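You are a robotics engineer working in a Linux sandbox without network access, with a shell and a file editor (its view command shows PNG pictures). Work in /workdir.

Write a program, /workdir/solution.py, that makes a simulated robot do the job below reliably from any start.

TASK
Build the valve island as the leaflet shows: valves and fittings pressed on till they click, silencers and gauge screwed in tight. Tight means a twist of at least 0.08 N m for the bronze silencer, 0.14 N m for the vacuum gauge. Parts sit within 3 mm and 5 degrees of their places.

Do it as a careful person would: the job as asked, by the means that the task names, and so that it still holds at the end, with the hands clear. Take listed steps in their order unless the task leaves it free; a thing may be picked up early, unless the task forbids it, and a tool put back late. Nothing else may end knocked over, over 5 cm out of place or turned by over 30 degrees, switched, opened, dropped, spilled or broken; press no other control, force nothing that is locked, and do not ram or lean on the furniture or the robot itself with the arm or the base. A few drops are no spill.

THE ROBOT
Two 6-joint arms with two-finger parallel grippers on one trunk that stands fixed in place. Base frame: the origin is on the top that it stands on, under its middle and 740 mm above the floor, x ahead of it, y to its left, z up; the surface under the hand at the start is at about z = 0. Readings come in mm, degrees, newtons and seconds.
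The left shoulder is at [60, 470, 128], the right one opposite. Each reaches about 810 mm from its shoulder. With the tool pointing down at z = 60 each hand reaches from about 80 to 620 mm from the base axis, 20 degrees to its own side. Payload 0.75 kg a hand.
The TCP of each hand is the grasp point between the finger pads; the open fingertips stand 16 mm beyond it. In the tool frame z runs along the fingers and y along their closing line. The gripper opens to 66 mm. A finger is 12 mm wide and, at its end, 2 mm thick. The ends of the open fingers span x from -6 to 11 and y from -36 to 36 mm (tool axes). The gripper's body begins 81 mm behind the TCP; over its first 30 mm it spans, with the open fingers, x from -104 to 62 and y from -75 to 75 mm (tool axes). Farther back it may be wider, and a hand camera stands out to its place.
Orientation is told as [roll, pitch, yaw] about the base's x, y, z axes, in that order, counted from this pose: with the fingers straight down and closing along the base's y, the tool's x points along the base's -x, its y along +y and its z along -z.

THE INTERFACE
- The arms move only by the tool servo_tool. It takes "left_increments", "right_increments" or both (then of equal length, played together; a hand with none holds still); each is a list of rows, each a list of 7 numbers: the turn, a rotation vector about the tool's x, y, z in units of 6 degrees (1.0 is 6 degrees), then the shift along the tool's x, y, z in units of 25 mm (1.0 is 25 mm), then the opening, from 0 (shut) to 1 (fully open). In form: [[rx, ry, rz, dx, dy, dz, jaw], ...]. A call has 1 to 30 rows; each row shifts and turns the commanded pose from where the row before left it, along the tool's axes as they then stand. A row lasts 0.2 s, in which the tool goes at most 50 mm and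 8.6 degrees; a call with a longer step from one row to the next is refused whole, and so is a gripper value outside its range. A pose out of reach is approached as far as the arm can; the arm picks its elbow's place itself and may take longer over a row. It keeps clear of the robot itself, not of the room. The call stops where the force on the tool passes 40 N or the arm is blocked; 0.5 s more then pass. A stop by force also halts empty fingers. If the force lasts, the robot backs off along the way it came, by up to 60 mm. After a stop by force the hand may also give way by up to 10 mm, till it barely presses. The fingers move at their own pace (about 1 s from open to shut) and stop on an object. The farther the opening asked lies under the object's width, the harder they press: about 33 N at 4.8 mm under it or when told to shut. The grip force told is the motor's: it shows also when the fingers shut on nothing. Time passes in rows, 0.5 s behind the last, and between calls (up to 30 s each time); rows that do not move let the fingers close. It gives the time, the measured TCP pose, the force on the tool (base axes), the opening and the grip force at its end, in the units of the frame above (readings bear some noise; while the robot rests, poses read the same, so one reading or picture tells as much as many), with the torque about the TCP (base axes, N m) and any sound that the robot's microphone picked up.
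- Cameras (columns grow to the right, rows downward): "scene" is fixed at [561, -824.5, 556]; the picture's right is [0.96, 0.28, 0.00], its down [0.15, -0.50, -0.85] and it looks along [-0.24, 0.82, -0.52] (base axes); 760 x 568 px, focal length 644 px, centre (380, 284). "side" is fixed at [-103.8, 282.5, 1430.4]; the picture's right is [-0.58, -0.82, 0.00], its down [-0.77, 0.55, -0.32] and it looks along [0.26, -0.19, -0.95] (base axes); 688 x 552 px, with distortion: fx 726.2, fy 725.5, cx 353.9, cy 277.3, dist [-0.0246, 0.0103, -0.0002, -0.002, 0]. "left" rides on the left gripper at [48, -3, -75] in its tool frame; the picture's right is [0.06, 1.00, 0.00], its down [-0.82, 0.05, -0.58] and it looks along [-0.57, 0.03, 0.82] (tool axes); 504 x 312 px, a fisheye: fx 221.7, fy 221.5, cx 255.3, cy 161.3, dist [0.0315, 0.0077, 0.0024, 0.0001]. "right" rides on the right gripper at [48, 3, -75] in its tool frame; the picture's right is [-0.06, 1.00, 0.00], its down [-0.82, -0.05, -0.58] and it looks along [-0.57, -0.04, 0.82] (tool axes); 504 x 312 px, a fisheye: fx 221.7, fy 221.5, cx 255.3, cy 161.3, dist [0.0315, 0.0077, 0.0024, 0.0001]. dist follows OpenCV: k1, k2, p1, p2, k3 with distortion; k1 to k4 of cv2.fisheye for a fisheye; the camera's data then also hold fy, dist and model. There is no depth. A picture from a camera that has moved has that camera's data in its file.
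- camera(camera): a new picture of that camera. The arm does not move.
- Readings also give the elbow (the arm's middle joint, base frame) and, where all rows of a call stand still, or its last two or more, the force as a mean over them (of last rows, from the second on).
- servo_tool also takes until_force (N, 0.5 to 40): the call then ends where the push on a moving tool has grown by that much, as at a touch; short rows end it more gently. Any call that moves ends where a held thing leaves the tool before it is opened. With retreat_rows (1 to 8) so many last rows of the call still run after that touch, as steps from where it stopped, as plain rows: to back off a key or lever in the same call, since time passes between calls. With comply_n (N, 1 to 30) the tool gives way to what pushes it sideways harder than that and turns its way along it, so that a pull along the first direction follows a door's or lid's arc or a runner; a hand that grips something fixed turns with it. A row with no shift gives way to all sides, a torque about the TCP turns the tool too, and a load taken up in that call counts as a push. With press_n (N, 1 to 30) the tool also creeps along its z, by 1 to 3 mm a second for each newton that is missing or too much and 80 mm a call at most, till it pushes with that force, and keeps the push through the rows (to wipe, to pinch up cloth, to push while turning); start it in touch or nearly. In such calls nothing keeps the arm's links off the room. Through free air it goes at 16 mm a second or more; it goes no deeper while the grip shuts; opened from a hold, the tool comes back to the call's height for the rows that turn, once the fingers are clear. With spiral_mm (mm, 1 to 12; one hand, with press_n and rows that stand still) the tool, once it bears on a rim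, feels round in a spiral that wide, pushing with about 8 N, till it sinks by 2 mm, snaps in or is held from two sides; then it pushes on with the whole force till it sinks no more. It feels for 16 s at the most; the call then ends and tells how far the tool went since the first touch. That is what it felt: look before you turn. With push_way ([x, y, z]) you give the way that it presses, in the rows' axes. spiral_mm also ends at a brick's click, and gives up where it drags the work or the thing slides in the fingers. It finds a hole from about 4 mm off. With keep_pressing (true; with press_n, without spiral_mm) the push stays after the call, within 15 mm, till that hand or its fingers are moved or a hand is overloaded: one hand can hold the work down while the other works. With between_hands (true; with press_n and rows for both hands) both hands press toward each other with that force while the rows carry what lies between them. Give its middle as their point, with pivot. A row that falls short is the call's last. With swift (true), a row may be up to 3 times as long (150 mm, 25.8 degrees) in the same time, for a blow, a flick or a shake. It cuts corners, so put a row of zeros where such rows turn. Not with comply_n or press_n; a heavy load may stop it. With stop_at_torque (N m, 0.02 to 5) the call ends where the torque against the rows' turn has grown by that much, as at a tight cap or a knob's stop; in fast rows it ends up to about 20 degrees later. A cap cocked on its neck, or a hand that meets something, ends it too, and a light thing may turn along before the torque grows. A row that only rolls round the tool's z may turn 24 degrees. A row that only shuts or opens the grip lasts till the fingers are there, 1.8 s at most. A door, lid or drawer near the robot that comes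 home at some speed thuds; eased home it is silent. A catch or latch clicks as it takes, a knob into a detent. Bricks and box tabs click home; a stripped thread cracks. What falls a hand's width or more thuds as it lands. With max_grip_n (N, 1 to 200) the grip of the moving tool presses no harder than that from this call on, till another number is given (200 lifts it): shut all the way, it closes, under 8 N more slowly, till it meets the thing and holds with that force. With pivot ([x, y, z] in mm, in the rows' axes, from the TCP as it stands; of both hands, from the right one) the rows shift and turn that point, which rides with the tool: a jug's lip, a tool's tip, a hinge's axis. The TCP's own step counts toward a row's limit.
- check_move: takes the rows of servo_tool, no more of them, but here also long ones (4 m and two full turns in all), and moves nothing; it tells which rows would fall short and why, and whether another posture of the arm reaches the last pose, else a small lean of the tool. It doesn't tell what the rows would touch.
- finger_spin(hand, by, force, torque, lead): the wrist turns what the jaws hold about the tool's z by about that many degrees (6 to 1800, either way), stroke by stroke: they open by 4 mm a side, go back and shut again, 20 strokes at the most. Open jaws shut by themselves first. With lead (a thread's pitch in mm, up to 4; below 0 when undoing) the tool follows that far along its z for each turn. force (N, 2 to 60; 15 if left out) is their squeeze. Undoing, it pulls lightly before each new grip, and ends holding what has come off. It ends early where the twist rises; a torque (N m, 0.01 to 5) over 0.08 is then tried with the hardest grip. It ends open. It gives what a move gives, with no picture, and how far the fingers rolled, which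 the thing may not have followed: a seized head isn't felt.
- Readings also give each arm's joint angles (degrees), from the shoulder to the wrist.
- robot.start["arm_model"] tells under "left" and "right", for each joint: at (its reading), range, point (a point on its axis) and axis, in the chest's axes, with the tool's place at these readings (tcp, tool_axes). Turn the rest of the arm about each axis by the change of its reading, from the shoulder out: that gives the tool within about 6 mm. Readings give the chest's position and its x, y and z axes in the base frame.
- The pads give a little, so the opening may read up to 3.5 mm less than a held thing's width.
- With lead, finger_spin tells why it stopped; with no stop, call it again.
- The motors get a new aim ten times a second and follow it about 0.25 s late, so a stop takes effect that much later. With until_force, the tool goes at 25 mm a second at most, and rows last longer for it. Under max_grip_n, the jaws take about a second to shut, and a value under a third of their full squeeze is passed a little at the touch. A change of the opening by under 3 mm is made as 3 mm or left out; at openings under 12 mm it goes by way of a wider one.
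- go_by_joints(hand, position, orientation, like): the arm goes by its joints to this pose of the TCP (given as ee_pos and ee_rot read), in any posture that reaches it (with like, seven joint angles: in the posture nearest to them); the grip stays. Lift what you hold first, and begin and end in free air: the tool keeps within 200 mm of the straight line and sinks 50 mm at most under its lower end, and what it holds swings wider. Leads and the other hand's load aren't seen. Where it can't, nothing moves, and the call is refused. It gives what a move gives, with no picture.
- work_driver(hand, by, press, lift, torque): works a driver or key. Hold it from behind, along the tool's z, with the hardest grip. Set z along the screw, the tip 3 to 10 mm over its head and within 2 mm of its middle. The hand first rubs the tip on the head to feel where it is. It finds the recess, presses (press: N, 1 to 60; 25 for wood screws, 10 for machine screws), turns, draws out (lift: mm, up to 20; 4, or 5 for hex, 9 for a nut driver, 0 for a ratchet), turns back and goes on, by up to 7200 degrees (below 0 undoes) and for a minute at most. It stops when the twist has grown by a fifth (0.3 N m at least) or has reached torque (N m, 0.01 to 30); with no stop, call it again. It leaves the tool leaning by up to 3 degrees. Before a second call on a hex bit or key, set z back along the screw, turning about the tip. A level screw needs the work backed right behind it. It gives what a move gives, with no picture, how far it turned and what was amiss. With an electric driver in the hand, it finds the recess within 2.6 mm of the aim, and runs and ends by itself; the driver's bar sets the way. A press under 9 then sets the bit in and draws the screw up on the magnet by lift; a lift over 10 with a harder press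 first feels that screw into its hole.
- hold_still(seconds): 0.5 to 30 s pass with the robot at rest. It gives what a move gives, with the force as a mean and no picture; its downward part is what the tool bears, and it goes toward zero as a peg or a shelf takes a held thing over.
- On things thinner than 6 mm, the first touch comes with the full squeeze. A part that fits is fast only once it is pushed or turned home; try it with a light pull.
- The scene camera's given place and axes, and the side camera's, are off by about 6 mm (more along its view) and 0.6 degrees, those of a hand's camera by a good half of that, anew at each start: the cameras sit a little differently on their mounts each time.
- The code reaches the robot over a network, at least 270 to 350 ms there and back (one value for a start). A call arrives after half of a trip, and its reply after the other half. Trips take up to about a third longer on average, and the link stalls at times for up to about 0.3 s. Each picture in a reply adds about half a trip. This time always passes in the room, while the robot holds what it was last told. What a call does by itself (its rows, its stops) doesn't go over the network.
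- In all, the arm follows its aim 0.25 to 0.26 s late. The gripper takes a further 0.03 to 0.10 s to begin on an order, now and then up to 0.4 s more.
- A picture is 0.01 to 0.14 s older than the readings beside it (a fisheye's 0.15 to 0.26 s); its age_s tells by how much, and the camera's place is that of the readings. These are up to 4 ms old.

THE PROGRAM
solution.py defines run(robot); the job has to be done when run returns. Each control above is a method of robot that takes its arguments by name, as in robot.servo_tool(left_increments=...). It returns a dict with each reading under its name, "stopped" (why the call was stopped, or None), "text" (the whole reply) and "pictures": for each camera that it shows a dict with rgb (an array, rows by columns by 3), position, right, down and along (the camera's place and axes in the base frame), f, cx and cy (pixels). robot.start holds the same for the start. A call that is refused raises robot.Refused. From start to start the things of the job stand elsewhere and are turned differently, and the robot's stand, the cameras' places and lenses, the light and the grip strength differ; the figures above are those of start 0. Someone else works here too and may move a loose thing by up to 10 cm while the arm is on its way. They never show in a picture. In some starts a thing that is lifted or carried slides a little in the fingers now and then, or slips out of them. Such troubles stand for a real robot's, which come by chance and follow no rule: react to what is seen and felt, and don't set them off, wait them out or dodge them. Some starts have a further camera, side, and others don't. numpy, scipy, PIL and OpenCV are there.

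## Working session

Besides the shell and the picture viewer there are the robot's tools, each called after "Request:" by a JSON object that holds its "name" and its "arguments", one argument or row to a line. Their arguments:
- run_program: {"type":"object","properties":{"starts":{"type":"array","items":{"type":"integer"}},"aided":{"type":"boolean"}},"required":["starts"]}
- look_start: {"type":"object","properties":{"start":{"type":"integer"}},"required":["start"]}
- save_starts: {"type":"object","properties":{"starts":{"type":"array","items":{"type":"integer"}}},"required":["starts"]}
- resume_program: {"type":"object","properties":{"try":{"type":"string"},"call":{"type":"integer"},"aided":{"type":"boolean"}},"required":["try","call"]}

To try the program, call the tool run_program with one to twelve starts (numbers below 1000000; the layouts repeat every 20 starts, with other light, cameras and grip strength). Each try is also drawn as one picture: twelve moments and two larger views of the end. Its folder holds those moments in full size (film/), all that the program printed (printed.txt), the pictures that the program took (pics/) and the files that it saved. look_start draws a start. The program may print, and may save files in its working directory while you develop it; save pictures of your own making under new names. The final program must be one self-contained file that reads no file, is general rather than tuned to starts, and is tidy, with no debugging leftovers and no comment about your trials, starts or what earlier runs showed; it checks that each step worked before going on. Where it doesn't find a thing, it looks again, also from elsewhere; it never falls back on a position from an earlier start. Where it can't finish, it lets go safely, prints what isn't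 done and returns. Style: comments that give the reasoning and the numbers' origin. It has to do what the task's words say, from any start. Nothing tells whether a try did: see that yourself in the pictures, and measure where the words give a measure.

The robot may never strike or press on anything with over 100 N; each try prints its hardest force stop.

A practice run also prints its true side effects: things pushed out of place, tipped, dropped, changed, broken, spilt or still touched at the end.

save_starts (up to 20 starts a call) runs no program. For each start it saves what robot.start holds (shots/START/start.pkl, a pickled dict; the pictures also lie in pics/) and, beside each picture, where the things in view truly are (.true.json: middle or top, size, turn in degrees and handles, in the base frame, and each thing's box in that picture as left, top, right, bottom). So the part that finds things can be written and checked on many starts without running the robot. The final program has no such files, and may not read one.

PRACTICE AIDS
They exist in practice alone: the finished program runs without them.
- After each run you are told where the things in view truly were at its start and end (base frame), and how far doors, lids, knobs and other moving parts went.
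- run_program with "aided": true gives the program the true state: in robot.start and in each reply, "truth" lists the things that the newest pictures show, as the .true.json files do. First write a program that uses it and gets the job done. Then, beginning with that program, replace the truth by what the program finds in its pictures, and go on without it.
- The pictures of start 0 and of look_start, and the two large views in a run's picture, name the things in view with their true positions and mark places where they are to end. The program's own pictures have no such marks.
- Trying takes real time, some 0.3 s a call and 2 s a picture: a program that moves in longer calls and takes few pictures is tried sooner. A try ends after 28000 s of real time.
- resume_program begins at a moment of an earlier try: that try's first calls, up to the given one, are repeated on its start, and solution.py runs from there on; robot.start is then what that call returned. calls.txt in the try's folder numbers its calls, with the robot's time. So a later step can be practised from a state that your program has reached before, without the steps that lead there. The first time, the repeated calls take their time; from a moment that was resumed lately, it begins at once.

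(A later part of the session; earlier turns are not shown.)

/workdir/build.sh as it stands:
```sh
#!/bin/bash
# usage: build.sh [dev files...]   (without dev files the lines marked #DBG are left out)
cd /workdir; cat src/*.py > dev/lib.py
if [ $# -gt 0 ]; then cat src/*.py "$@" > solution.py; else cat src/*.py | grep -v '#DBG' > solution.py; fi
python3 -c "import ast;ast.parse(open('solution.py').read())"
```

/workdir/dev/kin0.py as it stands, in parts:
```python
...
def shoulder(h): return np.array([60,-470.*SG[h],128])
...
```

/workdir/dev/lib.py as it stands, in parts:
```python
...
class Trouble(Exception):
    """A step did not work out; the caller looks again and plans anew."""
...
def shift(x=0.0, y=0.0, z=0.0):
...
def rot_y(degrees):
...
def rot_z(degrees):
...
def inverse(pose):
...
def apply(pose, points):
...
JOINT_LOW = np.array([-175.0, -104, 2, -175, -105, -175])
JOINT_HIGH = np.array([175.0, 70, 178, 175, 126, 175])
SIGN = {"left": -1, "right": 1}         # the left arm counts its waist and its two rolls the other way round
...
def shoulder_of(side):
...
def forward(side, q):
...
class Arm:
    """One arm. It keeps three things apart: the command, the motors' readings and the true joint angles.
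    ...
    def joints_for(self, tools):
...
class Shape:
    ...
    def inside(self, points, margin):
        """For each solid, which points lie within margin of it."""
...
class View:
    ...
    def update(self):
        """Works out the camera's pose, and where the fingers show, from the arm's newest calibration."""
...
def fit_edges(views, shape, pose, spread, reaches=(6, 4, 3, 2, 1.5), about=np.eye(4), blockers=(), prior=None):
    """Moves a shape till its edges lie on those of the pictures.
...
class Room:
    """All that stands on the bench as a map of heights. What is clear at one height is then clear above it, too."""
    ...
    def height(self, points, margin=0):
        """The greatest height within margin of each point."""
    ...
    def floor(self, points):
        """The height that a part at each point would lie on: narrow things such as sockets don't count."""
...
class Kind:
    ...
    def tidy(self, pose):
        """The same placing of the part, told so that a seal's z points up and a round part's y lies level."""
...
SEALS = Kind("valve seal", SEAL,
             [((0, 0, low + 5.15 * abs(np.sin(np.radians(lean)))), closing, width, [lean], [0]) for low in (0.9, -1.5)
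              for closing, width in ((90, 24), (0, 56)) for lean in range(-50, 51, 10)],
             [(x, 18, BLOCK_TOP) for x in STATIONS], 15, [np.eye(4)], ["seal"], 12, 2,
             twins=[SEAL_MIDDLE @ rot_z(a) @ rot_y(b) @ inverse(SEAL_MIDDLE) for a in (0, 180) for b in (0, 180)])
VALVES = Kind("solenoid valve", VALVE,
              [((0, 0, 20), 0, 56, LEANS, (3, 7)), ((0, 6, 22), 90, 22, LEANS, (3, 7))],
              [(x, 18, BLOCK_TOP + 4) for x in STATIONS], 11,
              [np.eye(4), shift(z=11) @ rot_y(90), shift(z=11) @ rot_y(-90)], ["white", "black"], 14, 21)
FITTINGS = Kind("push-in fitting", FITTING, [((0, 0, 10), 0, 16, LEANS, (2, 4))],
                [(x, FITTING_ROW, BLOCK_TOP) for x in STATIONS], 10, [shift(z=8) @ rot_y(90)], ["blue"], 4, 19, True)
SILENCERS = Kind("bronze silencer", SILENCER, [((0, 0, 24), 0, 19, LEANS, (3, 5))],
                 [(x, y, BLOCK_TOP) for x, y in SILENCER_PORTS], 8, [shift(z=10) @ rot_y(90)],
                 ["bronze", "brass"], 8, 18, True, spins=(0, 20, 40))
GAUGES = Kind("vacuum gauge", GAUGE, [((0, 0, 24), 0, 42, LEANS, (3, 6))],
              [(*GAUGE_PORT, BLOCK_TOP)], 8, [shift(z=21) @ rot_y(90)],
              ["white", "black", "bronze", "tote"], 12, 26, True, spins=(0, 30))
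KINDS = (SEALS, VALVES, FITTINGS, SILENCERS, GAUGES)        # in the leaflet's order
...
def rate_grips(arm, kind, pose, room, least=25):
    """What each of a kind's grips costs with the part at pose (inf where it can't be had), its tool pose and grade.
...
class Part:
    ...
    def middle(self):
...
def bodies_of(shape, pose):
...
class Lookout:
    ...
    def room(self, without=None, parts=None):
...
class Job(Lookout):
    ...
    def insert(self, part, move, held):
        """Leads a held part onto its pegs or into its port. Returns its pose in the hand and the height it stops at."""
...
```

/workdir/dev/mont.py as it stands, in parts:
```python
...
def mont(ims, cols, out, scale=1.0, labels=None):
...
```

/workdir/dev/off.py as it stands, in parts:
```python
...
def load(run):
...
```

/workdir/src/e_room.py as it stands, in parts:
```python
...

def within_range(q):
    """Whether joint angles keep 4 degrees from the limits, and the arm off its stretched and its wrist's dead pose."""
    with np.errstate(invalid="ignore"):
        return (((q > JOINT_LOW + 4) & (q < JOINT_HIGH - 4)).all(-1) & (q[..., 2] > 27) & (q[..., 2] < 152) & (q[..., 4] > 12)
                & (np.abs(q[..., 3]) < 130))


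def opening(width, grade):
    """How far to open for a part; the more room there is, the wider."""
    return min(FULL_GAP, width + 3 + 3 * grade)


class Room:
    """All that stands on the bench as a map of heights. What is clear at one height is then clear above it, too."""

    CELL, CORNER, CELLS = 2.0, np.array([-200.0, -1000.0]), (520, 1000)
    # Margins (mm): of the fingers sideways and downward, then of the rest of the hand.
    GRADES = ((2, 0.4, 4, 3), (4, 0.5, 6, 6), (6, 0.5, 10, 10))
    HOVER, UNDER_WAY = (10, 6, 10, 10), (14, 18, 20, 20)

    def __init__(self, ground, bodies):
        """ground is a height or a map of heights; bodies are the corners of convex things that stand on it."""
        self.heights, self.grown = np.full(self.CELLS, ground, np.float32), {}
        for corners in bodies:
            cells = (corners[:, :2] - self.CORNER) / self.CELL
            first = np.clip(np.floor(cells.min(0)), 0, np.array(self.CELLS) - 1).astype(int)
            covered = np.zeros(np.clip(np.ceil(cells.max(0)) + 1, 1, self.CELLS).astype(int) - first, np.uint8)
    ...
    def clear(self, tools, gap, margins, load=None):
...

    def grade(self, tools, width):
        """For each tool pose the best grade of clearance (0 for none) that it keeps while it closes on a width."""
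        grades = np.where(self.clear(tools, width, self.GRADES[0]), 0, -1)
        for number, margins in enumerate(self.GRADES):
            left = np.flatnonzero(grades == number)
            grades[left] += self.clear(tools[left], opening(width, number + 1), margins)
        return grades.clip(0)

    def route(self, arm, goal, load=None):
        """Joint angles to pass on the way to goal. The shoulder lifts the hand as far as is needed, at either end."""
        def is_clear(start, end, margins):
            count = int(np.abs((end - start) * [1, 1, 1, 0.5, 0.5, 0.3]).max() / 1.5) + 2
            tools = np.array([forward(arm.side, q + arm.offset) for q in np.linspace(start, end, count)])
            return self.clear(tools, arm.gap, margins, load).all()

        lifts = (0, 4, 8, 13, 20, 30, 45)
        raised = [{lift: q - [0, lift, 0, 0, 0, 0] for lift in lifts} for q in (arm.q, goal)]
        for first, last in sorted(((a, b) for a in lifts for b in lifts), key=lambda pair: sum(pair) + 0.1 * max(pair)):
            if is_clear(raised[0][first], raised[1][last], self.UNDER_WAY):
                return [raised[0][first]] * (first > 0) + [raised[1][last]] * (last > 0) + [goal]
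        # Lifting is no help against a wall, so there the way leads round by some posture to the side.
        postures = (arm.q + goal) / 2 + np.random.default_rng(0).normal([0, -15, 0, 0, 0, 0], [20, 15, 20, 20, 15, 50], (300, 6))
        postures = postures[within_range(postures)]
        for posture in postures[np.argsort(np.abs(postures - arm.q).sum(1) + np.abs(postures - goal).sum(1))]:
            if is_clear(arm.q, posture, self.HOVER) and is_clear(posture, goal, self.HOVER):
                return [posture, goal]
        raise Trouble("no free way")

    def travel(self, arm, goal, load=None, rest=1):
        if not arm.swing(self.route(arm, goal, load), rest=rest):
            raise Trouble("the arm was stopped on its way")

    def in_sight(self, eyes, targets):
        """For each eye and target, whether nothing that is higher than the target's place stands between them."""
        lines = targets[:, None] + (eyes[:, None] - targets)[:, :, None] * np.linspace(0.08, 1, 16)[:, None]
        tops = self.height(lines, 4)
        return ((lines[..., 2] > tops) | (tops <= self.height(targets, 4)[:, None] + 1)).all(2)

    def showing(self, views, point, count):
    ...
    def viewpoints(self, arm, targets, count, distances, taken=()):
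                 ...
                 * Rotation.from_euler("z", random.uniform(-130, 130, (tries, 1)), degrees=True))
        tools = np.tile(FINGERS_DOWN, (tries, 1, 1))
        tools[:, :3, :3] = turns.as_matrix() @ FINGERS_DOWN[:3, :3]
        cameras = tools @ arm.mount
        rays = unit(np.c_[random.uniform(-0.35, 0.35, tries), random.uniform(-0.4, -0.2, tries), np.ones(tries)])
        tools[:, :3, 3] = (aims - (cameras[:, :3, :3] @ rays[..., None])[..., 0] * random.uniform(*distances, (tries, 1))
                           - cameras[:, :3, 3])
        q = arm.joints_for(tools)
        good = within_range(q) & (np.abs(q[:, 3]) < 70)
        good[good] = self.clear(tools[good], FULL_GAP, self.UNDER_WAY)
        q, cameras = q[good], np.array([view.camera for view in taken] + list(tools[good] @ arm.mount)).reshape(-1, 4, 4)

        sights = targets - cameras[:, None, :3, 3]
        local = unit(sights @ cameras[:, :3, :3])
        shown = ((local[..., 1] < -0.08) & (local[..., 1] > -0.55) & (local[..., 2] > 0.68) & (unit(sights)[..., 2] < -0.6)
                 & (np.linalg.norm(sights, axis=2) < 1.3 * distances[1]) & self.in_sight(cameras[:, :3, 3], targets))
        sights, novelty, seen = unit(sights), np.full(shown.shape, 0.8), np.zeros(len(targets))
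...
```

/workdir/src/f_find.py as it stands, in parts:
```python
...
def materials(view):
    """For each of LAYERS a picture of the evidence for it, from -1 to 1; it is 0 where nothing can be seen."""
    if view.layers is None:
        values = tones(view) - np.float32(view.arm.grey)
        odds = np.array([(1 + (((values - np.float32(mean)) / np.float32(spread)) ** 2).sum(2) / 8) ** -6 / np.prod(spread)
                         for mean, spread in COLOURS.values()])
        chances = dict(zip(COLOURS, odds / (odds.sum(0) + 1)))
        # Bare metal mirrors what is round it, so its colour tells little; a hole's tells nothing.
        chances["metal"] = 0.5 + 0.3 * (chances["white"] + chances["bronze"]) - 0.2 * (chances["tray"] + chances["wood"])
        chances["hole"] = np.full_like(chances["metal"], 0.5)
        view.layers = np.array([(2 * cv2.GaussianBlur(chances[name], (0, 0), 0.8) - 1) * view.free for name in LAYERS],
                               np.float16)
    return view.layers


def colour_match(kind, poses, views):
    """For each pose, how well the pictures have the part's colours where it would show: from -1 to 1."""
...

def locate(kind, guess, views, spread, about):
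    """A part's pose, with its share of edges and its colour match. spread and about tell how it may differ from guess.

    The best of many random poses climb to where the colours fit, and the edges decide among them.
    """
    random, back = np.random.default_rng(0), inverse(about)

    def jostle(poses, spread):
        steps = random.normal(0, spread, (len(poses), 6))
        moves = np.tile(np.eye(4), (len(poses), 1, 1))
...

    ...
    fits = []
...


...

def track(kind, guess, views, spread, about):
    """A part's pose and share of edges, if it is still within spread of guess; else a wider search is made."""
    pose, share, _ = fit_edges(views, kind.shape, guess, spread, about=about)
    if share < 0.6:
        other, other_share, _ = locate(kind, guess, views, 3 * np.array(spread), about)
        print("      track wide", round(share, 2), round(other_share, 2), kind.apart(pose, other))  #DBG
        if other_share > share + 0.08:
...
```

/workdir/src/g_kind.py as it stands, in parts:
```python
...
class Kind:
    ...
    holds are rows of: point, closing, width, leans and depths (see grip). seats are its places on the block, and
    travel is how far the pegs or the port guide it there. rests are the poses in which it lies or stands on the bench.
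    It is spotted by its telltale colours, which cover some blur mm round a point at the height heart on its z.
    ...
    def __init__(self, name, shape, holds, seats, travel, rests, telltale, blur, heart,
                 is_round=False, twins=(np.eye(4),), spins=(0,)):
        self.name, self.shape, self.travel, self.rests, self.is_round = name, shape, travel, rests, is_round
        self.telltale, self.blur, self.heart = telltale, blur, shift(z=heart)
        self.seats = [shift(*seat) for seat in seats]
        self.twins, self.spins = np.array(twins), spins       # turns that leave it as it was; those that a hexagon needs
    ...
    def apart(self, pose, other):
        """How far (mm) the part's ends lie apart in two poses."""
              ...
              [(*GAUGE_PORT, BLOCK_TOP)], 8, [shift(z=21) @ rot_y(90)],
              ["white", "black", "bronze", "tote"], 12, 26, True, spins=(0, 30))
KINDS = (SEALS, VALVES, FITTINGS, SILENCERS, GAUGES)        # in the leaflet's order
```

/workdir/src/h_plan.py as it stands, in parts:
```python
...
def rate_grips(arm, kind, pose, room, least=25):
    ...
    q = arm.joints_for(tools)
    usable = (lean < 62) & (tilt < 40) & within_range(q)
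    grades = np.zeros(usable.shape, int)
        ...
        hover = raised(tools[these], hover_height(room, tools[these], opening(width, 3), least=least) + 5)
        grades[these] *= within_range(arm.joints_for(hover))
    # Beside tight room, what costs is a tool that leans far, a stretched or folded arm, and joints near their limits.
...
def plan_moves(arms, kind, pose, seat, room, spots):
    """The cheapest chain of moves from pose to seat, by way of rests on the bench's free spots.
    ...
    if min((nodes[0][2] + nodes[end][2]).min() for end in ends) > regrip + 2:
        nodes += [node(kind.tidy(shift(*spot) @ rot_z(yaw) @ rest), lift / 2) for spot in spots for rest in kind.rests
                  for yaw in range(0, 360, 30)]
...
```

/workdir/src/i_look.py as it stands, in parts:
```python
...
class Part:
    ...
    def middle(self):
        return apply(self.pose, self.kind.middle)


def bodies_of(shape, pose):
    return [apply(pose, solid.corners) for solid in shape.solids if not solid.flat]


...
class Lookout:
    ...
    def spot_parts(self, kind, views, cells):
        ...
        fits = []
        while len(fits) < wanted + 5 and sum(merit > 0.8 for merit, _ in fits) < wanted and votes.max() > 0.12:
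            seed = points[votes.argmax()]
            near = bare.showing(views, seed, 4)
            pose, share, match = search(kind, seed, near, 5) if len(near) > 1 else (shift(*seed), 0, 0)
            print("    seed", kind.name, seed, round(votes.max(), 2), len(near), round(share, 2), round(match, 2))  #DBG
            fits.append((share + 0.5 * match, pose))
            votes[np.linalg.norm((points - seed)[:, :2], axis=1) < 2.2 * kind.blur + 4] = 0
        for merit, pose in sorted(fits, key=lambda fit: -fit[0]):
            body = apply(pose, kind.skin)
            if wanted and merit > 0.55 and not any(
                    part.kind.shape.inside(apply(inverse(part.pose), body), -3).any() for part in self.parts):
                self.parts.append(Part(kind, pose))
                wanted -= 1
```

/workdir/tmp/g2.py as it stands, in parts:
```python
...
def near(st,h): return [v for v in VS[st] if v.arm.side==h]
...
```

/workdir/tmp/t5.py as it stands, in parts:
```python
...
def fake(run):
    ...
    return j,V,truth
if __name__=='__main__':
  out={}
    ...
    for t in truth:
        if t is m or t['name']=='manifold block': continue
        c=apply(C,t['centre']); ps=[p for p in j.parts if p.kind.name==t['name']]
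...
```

View /workdir/tmp/a.png

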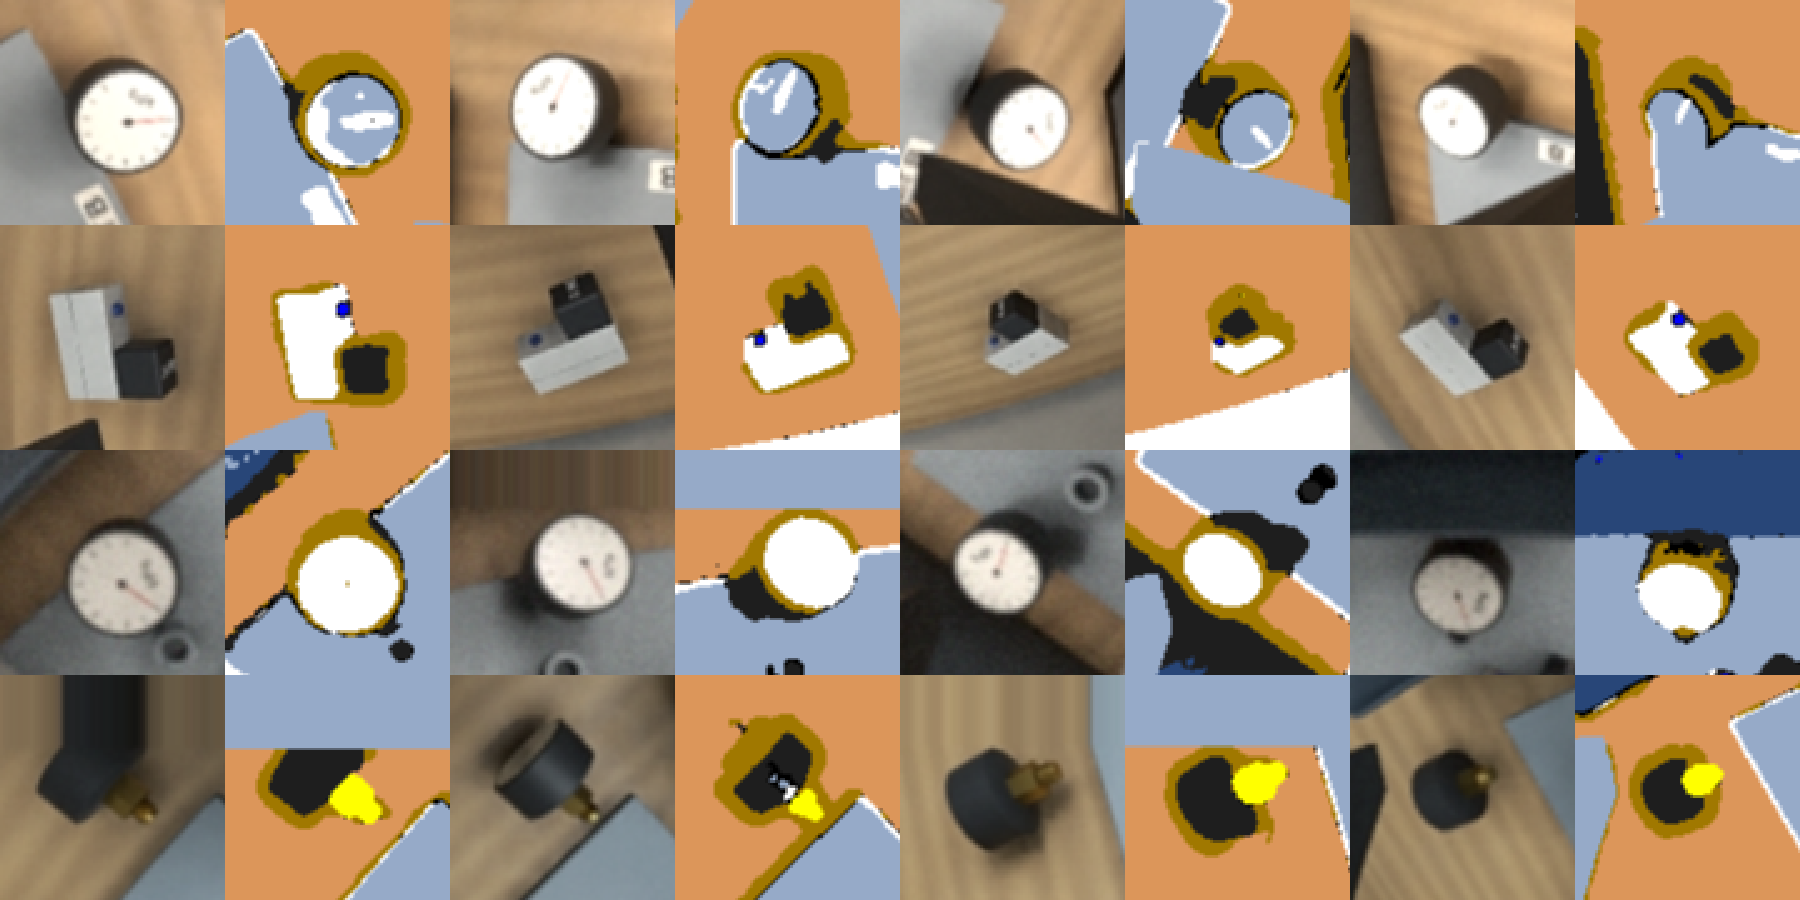

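```bash
cd /workdir; python3 - <<'E'
p='src/f_find.py'; s=open(p).read()
s=s.replace('''        # Bare metal mirrors''','''        # An overexposed pixel has lost its tone, and the sharp edges of black things pass for speckle.
        burnt = np.clip((view.image.max(2) - 236) / 12, 0, 1) * (view.image.min(2) > 205)
        chances = {name: chance * (1 - burnt) + burnt * (name == "white") for name, chance in chances.items()}
        chances["black"] += 0.7 * chances["bronze"] * np.clip(-0.8 - 2 * values[..., 2], 0, 1)
        # Bare metal mirrors''')
old=s[s.index('def locate(kind'):s.index('def track(')]
new='''def jostle(poses, spread, about):
    """Each pose moved at random by about spread, along and round the axes of about."""
    steps = np.random.default_rng(len(poses)).normal(0, spread, (len(poses), 6))
    moves = np.tile(np.eye(4), (len(poses), 1, 1))
    moves[:, :3, :3], moves[:, :3, 3] = Rotation.from_rotvec(steps[:, 3:], degrees=True).as_matrix(), steps[:, :3]
    return poses @ about @ moves @ inverse(about)


def locate(kind, poses, views, spread, about):
    """A part's pose, with its share of edges and its colour match.

    The best of many poses climb to where the colours fit, in steps within spread, and the edges decide among them.
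    """
    poses = poses[np.argsort(-colour_match(kind, poses, views))[:14]]
    for stage in range(8):
        tried = jostle(np.repeat(poses, 24, 0), np.minimum(spread, [3.5] * 3 + [17] * 3) * 0.75 ** stage, about)
        tried = tried.reshape(-1, 24, 4, 4)
        tried[:, 0] = poses
        scores = colour_match(kind, tried.reshape(-1, 4, 4), views).reshape(-1, 24)
        poses = tried[np.arange(len(poses)), scores.argmax(1)][np.argsort(-scores.max(1))[:13 - stage]]
    fits = []
    for pose in poses:
        if all(kind.apart(pose, other) > 3 for other, _ in fits):
            fits.append(max((fit_edges(views, kind.shape, pose @ rot_z(spin), np.minimum(spread, [3] * 3 + [9] * 3),
                                       (5, 4, 3, 2, 1.5), rot_z(-spin) @ about)[:2] for spin in kind.spins),
                            key=lambda fit: fit[1]))
    return max(((pose, share, colour_match(kind, pose[None], views)[0]) for pose, share in fits),
               key=lambda fit: fit[1] + 0.5 * fit[2])


def search(kind, near, views, floor):
    """As locate, for a part that may be turned any way and whose heart is near a point, over a floor of some height."""
    spread = [3 + 0.25 * kind.blur] * 3 + [120] * 3
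    poses = jostle(np.tile(shift(*near) @ inverse(kind.heart), (2400, 1, 1)), spread, kind.heart)
    # Half of the tries lie as the part would on a level floor.
    rests = np.array([shift(*near[:2], floor) @ rot_z(yaw) @ rest for rest in kind.lies for yaw in range(0, 360, 6)])
    rests[:, :2, 3] -= (rests @ kind.heart)[:, :2, 3] - near[:2]
    poses[::2] = jostle(rests[np.arange(1200) % len(rests)], spread[:3] + [5, 5, 5], kind.heart)
    return locate(kind, poses, views, spread, kind.heart)


'''
s=s.replace(old,new)
s=s.replace("locate(kind, guess, views, 3 * np.array(spread), about)","locate(kind, jostle(np.tile(guess, (1000, 1, 1)), wide, about), views, wide, about)")
s=s.replace("    if share < 0.6:\n","    if share < 0.6:\n        wide = 3 * np.array(spread)\n")
open(p,'w').write(s)
p='src/g_kind.py'; s=open(p).read()
s=s.replace("is_round=False, twins=(np.eye(4),), spins=(0,)):","is_round=False, twins=(np.eye(4),), spins=(0,), perches=()):")
s=s.replace("        self.seats = [shift","        self.lies = [*rests, *perches]\n        self.seats = [shift")
s=s.replace("12, 26, True, spins=(0, 30))","12, 26, True, spins=(0, 30),\n              perches=[shift(z=8), shift(z=34) @ rot_y(180)])")
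s=s.replace("rests are the poses in which it lies or stands on the bench.","rests are the poses in which it may be put on the bench,\n    and perches further ones in which it may be found.")
open(p,'w').write(s)
p='src/i_look.py'; s=open(p).read()
s=s.replace("search(kind, seed, near, 5) if","search(kind, seed, near, bare.floor(seed)) if")
s=s.replace('''            body = apply(pose, kind.skin)
            if wanted and merit > 0.55 and not any(
                    part.kind.shape.inside(apply(inverse(part.pose), body), -3).any() for part in self.parts):
''','''            if wanted and merit > 0.55 and not any(part.overlaps(kind, pose) for part in self.parts):
''')
s=s.replace('''        return apply(self.pose, self.kind.middle)
''','''        return apply(self.pose, self.kind.middle)

    def overlaps(self, kind, pose):
        """Whether another part at pose would take up some of this one's space, more than by merely touching it."""
        return self.kind.shape.inside(apply(inverse(self.pose) @ pose, kind.skin), 1.5).any(0).mean() > 0.3
''')
s=s.replace('''            fits.append((share + 0.5 * match, pose))
''','''            if not any(Part(kind, other).overlaps(kind, pose) and merit > share + 0.5 * match - 0.1 for merit, other in fits):
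                fits.append((share + 0.5 * match, pose))
''')
s=s.replace('''        while len(fits) < wanted + 5 and sum(merit > 0.8 for merit, _ in fits) < wanted and votes.max() > 0.12:
''','''        for _ in range(wanted + 6):
            if sum(merit > 0.72 for merit, _ in fits) >= wanted or votes.max() < 0.1:
                break
''')
open(p,'w').write(s)
E
./build.sh dev/dbg.py; sed -i "s/if t is m or t\['name'\]=='manifold block': continue/if t['name'] not in [k.name for k in KINDS]: continue/; s/if e>8/if e>9/" tmp/t5.py
export OMP_NUM_THREADS=1 OPENBLAS_NUM_THREADS=1; (python3 tmp/t5.py 0 > tmp/o0.txt 2>&1 & python3 tmp/t5.py 1 > tmp/o1.txt 2>&1; wait); cat tmp/o0.txt tmp/o1.txt
```

```text
013_start0 15 15 max err 4.6 [] seeds 15 t 19
014_start21 15 15 max err 6.6 [] seeds 15 t 27
014_start23 15 15 max err 5.6 [] seeds 15 t 19
014_start25 15 15 max err 3.0 [] seeds 15 t 20
014_start28 15 15 max err 2.9 [] seeds 21 t 26
014_start30 15 15 max err 2.7 [] seeds 16 t 20
015_start31 15 15 max err 8.2 [] seeds 16 t 23
015_start33 15 15 max err 3.2 [] seeds 15 t 21
015_start36 15 15 max err 3.3 [] seeds 15 t 20
015_start38 15 15 max err 3.3 [] seeds 15 t 19
013_start15 15 15 max err 4.8 [] seeds 15 t 22
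014_start22 15 15 max err 4.3 [] seeds 16 t 20
014_start24 15 15 max err 2.8 [] seeds 15 t 19
014_start26 15 15 max err 8.7 [] seeds 15 t 20
014_start29 15 15 max err 4.3 [] seeds 16 t 18
015_start27 15 15 max err 3.3 [] seeds 19 t 21
015_start32 15 15 max err 5.2 [] seeds 19 t 23
015_start34 15 15 max err 3.3 [] seeds 16 t 23
015_start37 15 15 max err 2.7 [] seeds 15 t 22
015_start39 15 15 max err 2.9 [] seeds 21 t 24
```

```bash
cd /workdir
python3 - <<'E'
p='src/e_room.py'; s=open(p).read()
old=s[s.index('def within_range'):s.index('def opening')]
s=s.replace(old,'')
s=s.replace('''    def grade(self, tools, width):''','''    def allows(self, arm, q):
        """Whether joint angles keep off the limits, the stretched arm and the wrist's dead pose, and the elbow is free.

        An upper arm that leans back puts its knee, 300 mm up, behind the shoulder.
        """
        waist, lean = np.radians(np.nan_to_num([SIGN[arm.side] * q[..., 0], q[..., 1]]))
        knee = shoulder_of(arm.side) + 300 * np.stack([np.sin(lean) * np.cos(waist), np.sin(lean) * np.sin(waist), np.cos(lean)], -1)
        return (((q > JOINT_LOW + 4) & (q < JOINT_HIGH - 4)).all(-1) & (q[..., 2] > 27) & (q[..., 2] < 152) & (q[..., 4] > 12)
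                & (np.abs(q[..., 3]) < 130) & (self.height(knee, 20) < knee[..., 2]))

    def grade(self, tools, width):''')
old=s[s.index('    def route(self'):s.index('    def travel(self')]
new='''    def route(self, arm, goal, load=None):
        """Joint angles to pass on the way to goal. The hand rises as far as is needed, at either end."""
        def is_clear(start, end, margins):
            count = int(np.abs((end - start) * [1, 1, 1, 0.5, 0.5, 0.3]).max() / 1.5) + 2
            path = np.linspace(start, end, count)
            return (self.allows(arm, path[2:-2]).all()
                    and self.clear(np.array([forward(arm.side, q + arm.offset) for q in path]), arm.gap, margins, load).all())

        def lifted(q):
            """The postures straight above q; where the arm can't keep the tool's lean, shoulder or elbow lift it."""
            tool, found = forward(arm.side, q + arm.offset), {0: q}
            for lift in (20, 40, 70, 110, 160, 230):
                choices = np.array([arm.joints_for(shift(z=lift) @ tool), q - [0, lift / 7, 0, 0, 0, 0], q - [0, 0, lift / 5, 0, 0, 0]])
                choices = choices[self.allows(arm, choices) & (np.abs(choices - q).max(1) < 60)]
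                found.update({lift: choice for choice in choices[:1]})
            return found

        starts, ends = lifted(arm.q), lifted(goal)
        for first, last in sorted(((a, b) for a in starts for b in ends), key=lambda pair: sum(pair) + 0.1 * max(pair)):
            if is_clear(starts[first], ends[last], self.UNDER_WAY):
                return [starts[first]] * (first > 0) + [ends[last]] * (last > 0) + [goal]
        # Lifting is no help against a wall, so there the way leads round by some posture to the side.
        postures = (arm.q + goal) / 2 + np.random.default_rng(0).normal([0, -15, 0, 0, 0, 0], [20, 15, 20, 20, 15, 50], (300, 6))
        postures = postures[self.allows(arm, postures)]
        for posture in postures[np.argsort(np.abs(postures - arm.q).sum(1) + np.abs(postures - goal).sum(1))]:
            if is_clear(arm.q, posture, self.CLOSE) and is_clear(posture, goal, self.CLOSE):
                return [posture, goal]
        raise Trouble("no free way")

'''
s=s.replace(old,new)
s=s.replace("    HOVER, UNDER_WAY = (10, 6, 10, 10), (14, 18, 20, 20)","    CLOSE, HOVER, UNDER_WAY = (6, 3, 8, 6), (10, 6, 10, 10), (14, 18, 20, 20)")
s=s.replace("good = within_range(q) &","good = self.allows(arm, q) &")
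s=s.replace('''    def in_sight(self''','''    def free_spots(self, wishes):
        """For each wished place the nearest one with 70 mm of bare bench all round."""
        places = self.places()[np.s_[::5, ::5]].reshape(-1, 3)
        places = places[self.height(places, 70) < 1]
        return [places[np.linalg.norm(places[:, :2] - wish, axis=1).argmin()] for wish in wishes]

    def in_sight(self''')
open(p,'w').write(s)
p='src/h_plan.py'; s=open(p).read()
s=s.replace("& within_range(q)","& room.allows(arm, q)").replace("within_range(arm.joints_for(hover))","room.allows(arm, arm.joints_for(hover))")
s=s.replace("shift(*spot) @","shift(*spot[:2]) @")
open(p,'w').write(s)
E
./build.sh dev/dbg.py; cat > tmp/t7.py <<'E'
import sys; sys.path.insert(0,'dev'); sys.path.insert(0,'tmp')
from t5 import *
import os
P={**pickle.load(open('tmp/parts0.pkl','rb')),**pickle.load(open('tmp/parts1.pkl','rb'))}
K={k.name:k for k in KINDS}
def state(run):
    f='tmp/state_%s.pkl'%run
    if not os.path.exists(f):
        j,V,truth=fake(run); pickle.dump((j.block,j.ground,j.tall,[(a.side,a.told_mount,a.offset,a.mount) for a in j.arms]),open(f,'wb'))
    j=Job.__new__(Job); j.block,j.ground,j.tall,A=pickle.load(open(f,'rb')); j.arms=[]
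    for side,told,off,mount in A:
        a=Arm.__new__(Arm); a.side,a.told_mount,a.offset,a.mount=side,told,off,mount; j.arms.append(a)
    j.parts=[Part(K[n],p) for n,p in P[run]]
    return j
ORDER={SEALS:(3,2,1,0),VALVES:(0,1,2,3),FITTINGS:(3,2,1,0),SILENCERS:(0,1),GAUGES:(0,)}
if __name__=='__main__':
  for run in sys.argv[2:] or F:
    if sys.argv[1] in '01' and list(F).index(run)%2!=int(sys.argv[1]): continue
    j=state(run); t0=time.time(); out=[]
    for kind in KINDS:
        o=kind.name.split()[-1][:3]+':'
        for n in ORDER[kind]:
            loose=[p for p in j.parts if p.kind is kind and p.seat is None]; seat=j.block@kind.seats[n]; s=''
            for hop in range(4):
                plans=[(plan_moves(j.arms,kind,p.pose,seat,j.room(without=p),j.room(without=p).free_spots([(240,0)])),p) for p in loose]
                (cost,move,last),part=min(plans,key=lambda x:x[0][0])
                if move is None: s+='X'; part.seat=n; part.pose=seat; break
                s+=('%.0f'%(cost-5) if hop==0 else '')+move.arm.side[0]; part.pose=move.goal; loose=[part]
                if last: part.seat=n; break
            o+=' '+s
        out.append(o)
    print(run,' | '.join(out),round(time.time()-t0),flush=True)
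E
export OMP_NUM_THREADS=1 OPENBLAS_NUM_THREADS=1; (timeout 560 python3 tmp/t7.py 0 > tmp/o0.txt 2>&1 & timeout 560 python3 tmp/t7.py 1 > tmp/o1.txt 2>&1; wait); cat tmp/o0.txt tmp/o1.txt
```

```text
013_start0 sea: 2l 1l 0l 0l | val: 8r 7r 9r 11rr | fit: 5l 5l 7l 11lr | sil: 5l 5r | gau: 10rr 30
014_start21 sea: 1l 0l 0l 0l | val: 6r 8r 6r 12rr | fit: 6l 11ll 11l 12l | sil: 11rl 10r | gau: 0r 29
014_start23 sea: 3l 2l 0l 0l | val: 8r 8r 8r 13rr | fit: 5l 7l 21ll X | sil: 8r 14rl | gau: 0r 31
014_start25 sea: 3l 2l 0l 0l | val: 8r 13rr 11rr 14rr | fit: 6l 15ll 19ll 20ll | sil: 6r X | gau: 0r 26
014_start28 sea: 1l 0l 0l 0l | val: 4r 10r 11rr 18rr | fit: 5l 6l 7l X | sil: 10rl 8r | gau: 1r 16
014_start30 sea: 2l 0l 0l 0l | val: 8r 12rr 10r 17rr | fit: 6l 6l 12l 12ll | sil: 13l 14rl | gau: 0r 20
015_start31 sea: 3l 2l 0l 0l | val: 7r 8r 10r 11rr | fit: 5l 7l 11ll X | sil: 10r 7r | gau: 0r 26
015_start33 sea: 5l 3l 1l 0l | val: 7r 11rr 17r X | fit: 5l 6l 9l 13lr | sil: 6r 7r | gau: 1r 27
015_start36 sea: 6l 3l 2l 0l | val: 6r 7r 6r 7r | fit: 4l 7l 9l 10ll | sil: 11rl X | gau: 0r 29
015_start38 sea: 6l 3l 2l 0l | val: 6r 8r 6r 8r | fit: 5l 6l 10ll 17ll | sil: 5r 5r | gau: 0r 22
013_start15 sea: 6lr 5l 3l 1l | val: 4r 8r 6r 10r | fit: 3l 5l 5l 7l | sil: 11rr 11r | gau: 0r 22
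014_start22 sea: 2l 1l 0l 0l | val: 5r 8r 8r 13r | fit: 5l 5l 8l 22ll | sil: X X | gau: 0r 29
014_start24 sea: 4l 2l 1l 0l | val: 10r 5r 11rr 11rr | fit: 5l 5l 10l 10lr | sil: 11r 10r | gau: 0r 29
014_start26 sea: 3l 3l 1l 0l | val: 6r 6r 9r 22rr | fit: 6l 11ll 13lr 15ll | sil: 13rl X | gau: 0r 17
014_start29 sea: 0l 0l 0l 0l | val: 5rl 6r 6r X | fit: 7l 14lr 14l 17ll | sil: 14rl X | gau: 0r 23
015_start27 sea: 0l 0l 0l 0l | val: 6l 4r 6r X | fit: 6l 6l 7l 17ll | sil: 10rl 8r | gau: 0r 16
015_start32 sea: 6l 3l 3l 0l | val: 10r 8r 9r X | fit: 5l 7l 8l 11ll | sil: 6r X | gau: 0r 21
015_start34 sea: 2l 0l 0l 0l | val: 4r 6r 6r 7r | fit: 5l 9l 5l 12l | sil: X X | gau: 0r 20
015_start37 sea: 0l 0l 0l 0l | val: 7r 14rr 13rr 20rr | fit: 9l 11lr X X | sil: 8l 6r | gau: 0r 24
015_start39 sea: 1l 0l 0l 0l | val: 4r 7r 11rr X | fit: 5l 5l 8l 9l | sil: 12rl 2r | gau: 0r 17
```

```bash
cd /workdir; cat > tmp/t8.py <<'E'
import sys; sys.path.insert(0,'dev'); sys.path.insert(0,'tmp')
from t7 import *
def picture(j,room,p,txt):
    c=p.middle; i,k=((c[:2]-Room.CORNER)/2).astype(int); h=room.heights[i-45:i+45,k-45:k+45]
    im=cv2.applyColorMap(np.uint8(np.sqrt(np.clip(h/100,0,1))*255),cv2.COLORMAP_VIRIDIS); im=cv2.resize(im,None,fx=3,fy=3,interpolation=cv2.INTER_NEAREST)
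    for b in bodies_of(p.kind.shape,p.pose): cv2.polylines(im,[cv2.convexHull(np.int32((((b[:,:2]-Room.CORNER)/2-[i-45,k-45]+.5)*3)[:,::-1]))],True,(0,0,255),1)
    im=im[::-1,::-1].copy(); cv2.putText(im,txt,(2,12),0,.42,(255,255,255)); return im
if __name__=='__main__':
  ims=[]; thr=float(sys.argv[1])
  for run in F:
    j=state(run)
    for p in j.parts:
        if p.kind is SEALS: continue
        others=[o for o in j.parts if KINDS.index(o.kind)>KINDS.index(p.kind)]
        room=j.room(parts=others); pose=p.kind.tidy(p.pose)
        c=min(rate_grips(a,p.kind,pose,room)[0].min() for a in j.arms)
        if c>thr:
            c0=min(rate_grips(a,p.kind,pose,j.room(parts=[]))[0].min() for a in j.arms)
            c1=min(rate_grips(a,p.kind,pose,Room(0,[]))[0].min() for a in j.arms)
            print(run,p.kind.name,p.middle,'%.1f bare %.1f empty %.1f'%(c,c0,c1),flush=True); ims.append(picture(j,room,p,'%s %d,%d %.0f %.0f %.0f'%(run[9:],*p.middle[:2],c,c0,c1)))
  mont(ims,7,'tmp/a.png')
E
python3 tmp/t8.py 6
```

```text
014_start22 push-in fitting [289.49 446.58  10.41] 9.0 bare 9.0 empty 0.1
014_start22 bronze silencer [ 330.38 -454.69   10.59] inf bare inf empty 0.1
014_start22 bronze silencer [ 225.73 -433.56    9.8 ] inf bare inf empty 3.0
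014_start23 push-in fitting [297.43 445.43   7.52] inf bare inf empty 0.1
014_start23 push-in fitting [238.38 441.37   6.83] 9.0 bare 9.0 empty 1.4
014_start25 push-in fitting [453.28 157.84   8.93] 8.0 bare 8.0 empty 0.0
014_start25 bronze silencer [ 213.86 -421.69   10.07] inf bare inf empty 3.5
014_start26 solenoid valve [ 200.16 -336.61   15.47] 9.4 bare 3.9 empty 3.4
014_start26 bronze silencer [ 342.36 -467.3     8.79] inf bare inf empty 0.0
014_start28 solenoid valve [ 349.   -164.23   18.3 ] 6.7 bare 6.7 empty 0.1
014_start28 push-in fitting [327.41 451.46  15.1 ] inf bare inf empty 0.0
014_start29 solenoid valve [ 425.76 -334.8    17.2 ] inf bare inf empty 0.0
014_start29 bronze silencer [ 503.68 -337.44    8.69] inf bare inf empty 0.0
014_start30 push-in fitting [352.44 416.83  16.02] 6.3 bare 6.3 empty 0.0
014_start30 bronze silencer [ 329.78 -189.3    18.01] 6.0 bare 6.0 empty 0.0
015_start27 solenoid valve [ 616.61 -185.09   10.67] inf bare inf empty 1.4
015_start31 push-in fitting [453.4  451.43   5.36] inf bare inf empty 0.0
015_start32 solenoid valve [ 376.59 -472.68   19.34] inf bare inf empty 0.0
015_start32 bronze silencer [ 227.6  -485.7     8.58] inf bare inf empty 1.9
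015_start33 solenoid valve [ 271.36 -309.74   18.71] 6.2 bare 6.2 empty 0.0
015_start33 solenoid valve [ 279.3  -238.69   19.07] inf bare inf empty 0.0
015_start34 bronze silencer [ 311.54 -237.36   17.86] inf bare inf empty 0.0
015_start34 bronze silencer [ 484.59 -420.4    10.81] inf bare inf empty 0.0
015_start36 bronze silencer [ 292.84 -499.96    8.62] inf bare inf empty 0.1
015_start37 solenoid valve [ 326.58 -259.48   18.65] 6.7 bare 6.7 empty 0.1
015_start37 push-in fitting [500.02 342.58   6.67] inf bare inf empty 0.0
015_start37 push-in fitting [314.97 347.51  15.53] inf bare inf empty 0.0
015_start38 push-in fitting [328.01 304.58  16.09] 6.4 bare 6.4 empty 0.0
015_start39 solenoid valve [ 413.36 -382.52   19.58] inf bare inf empty 0.0
```

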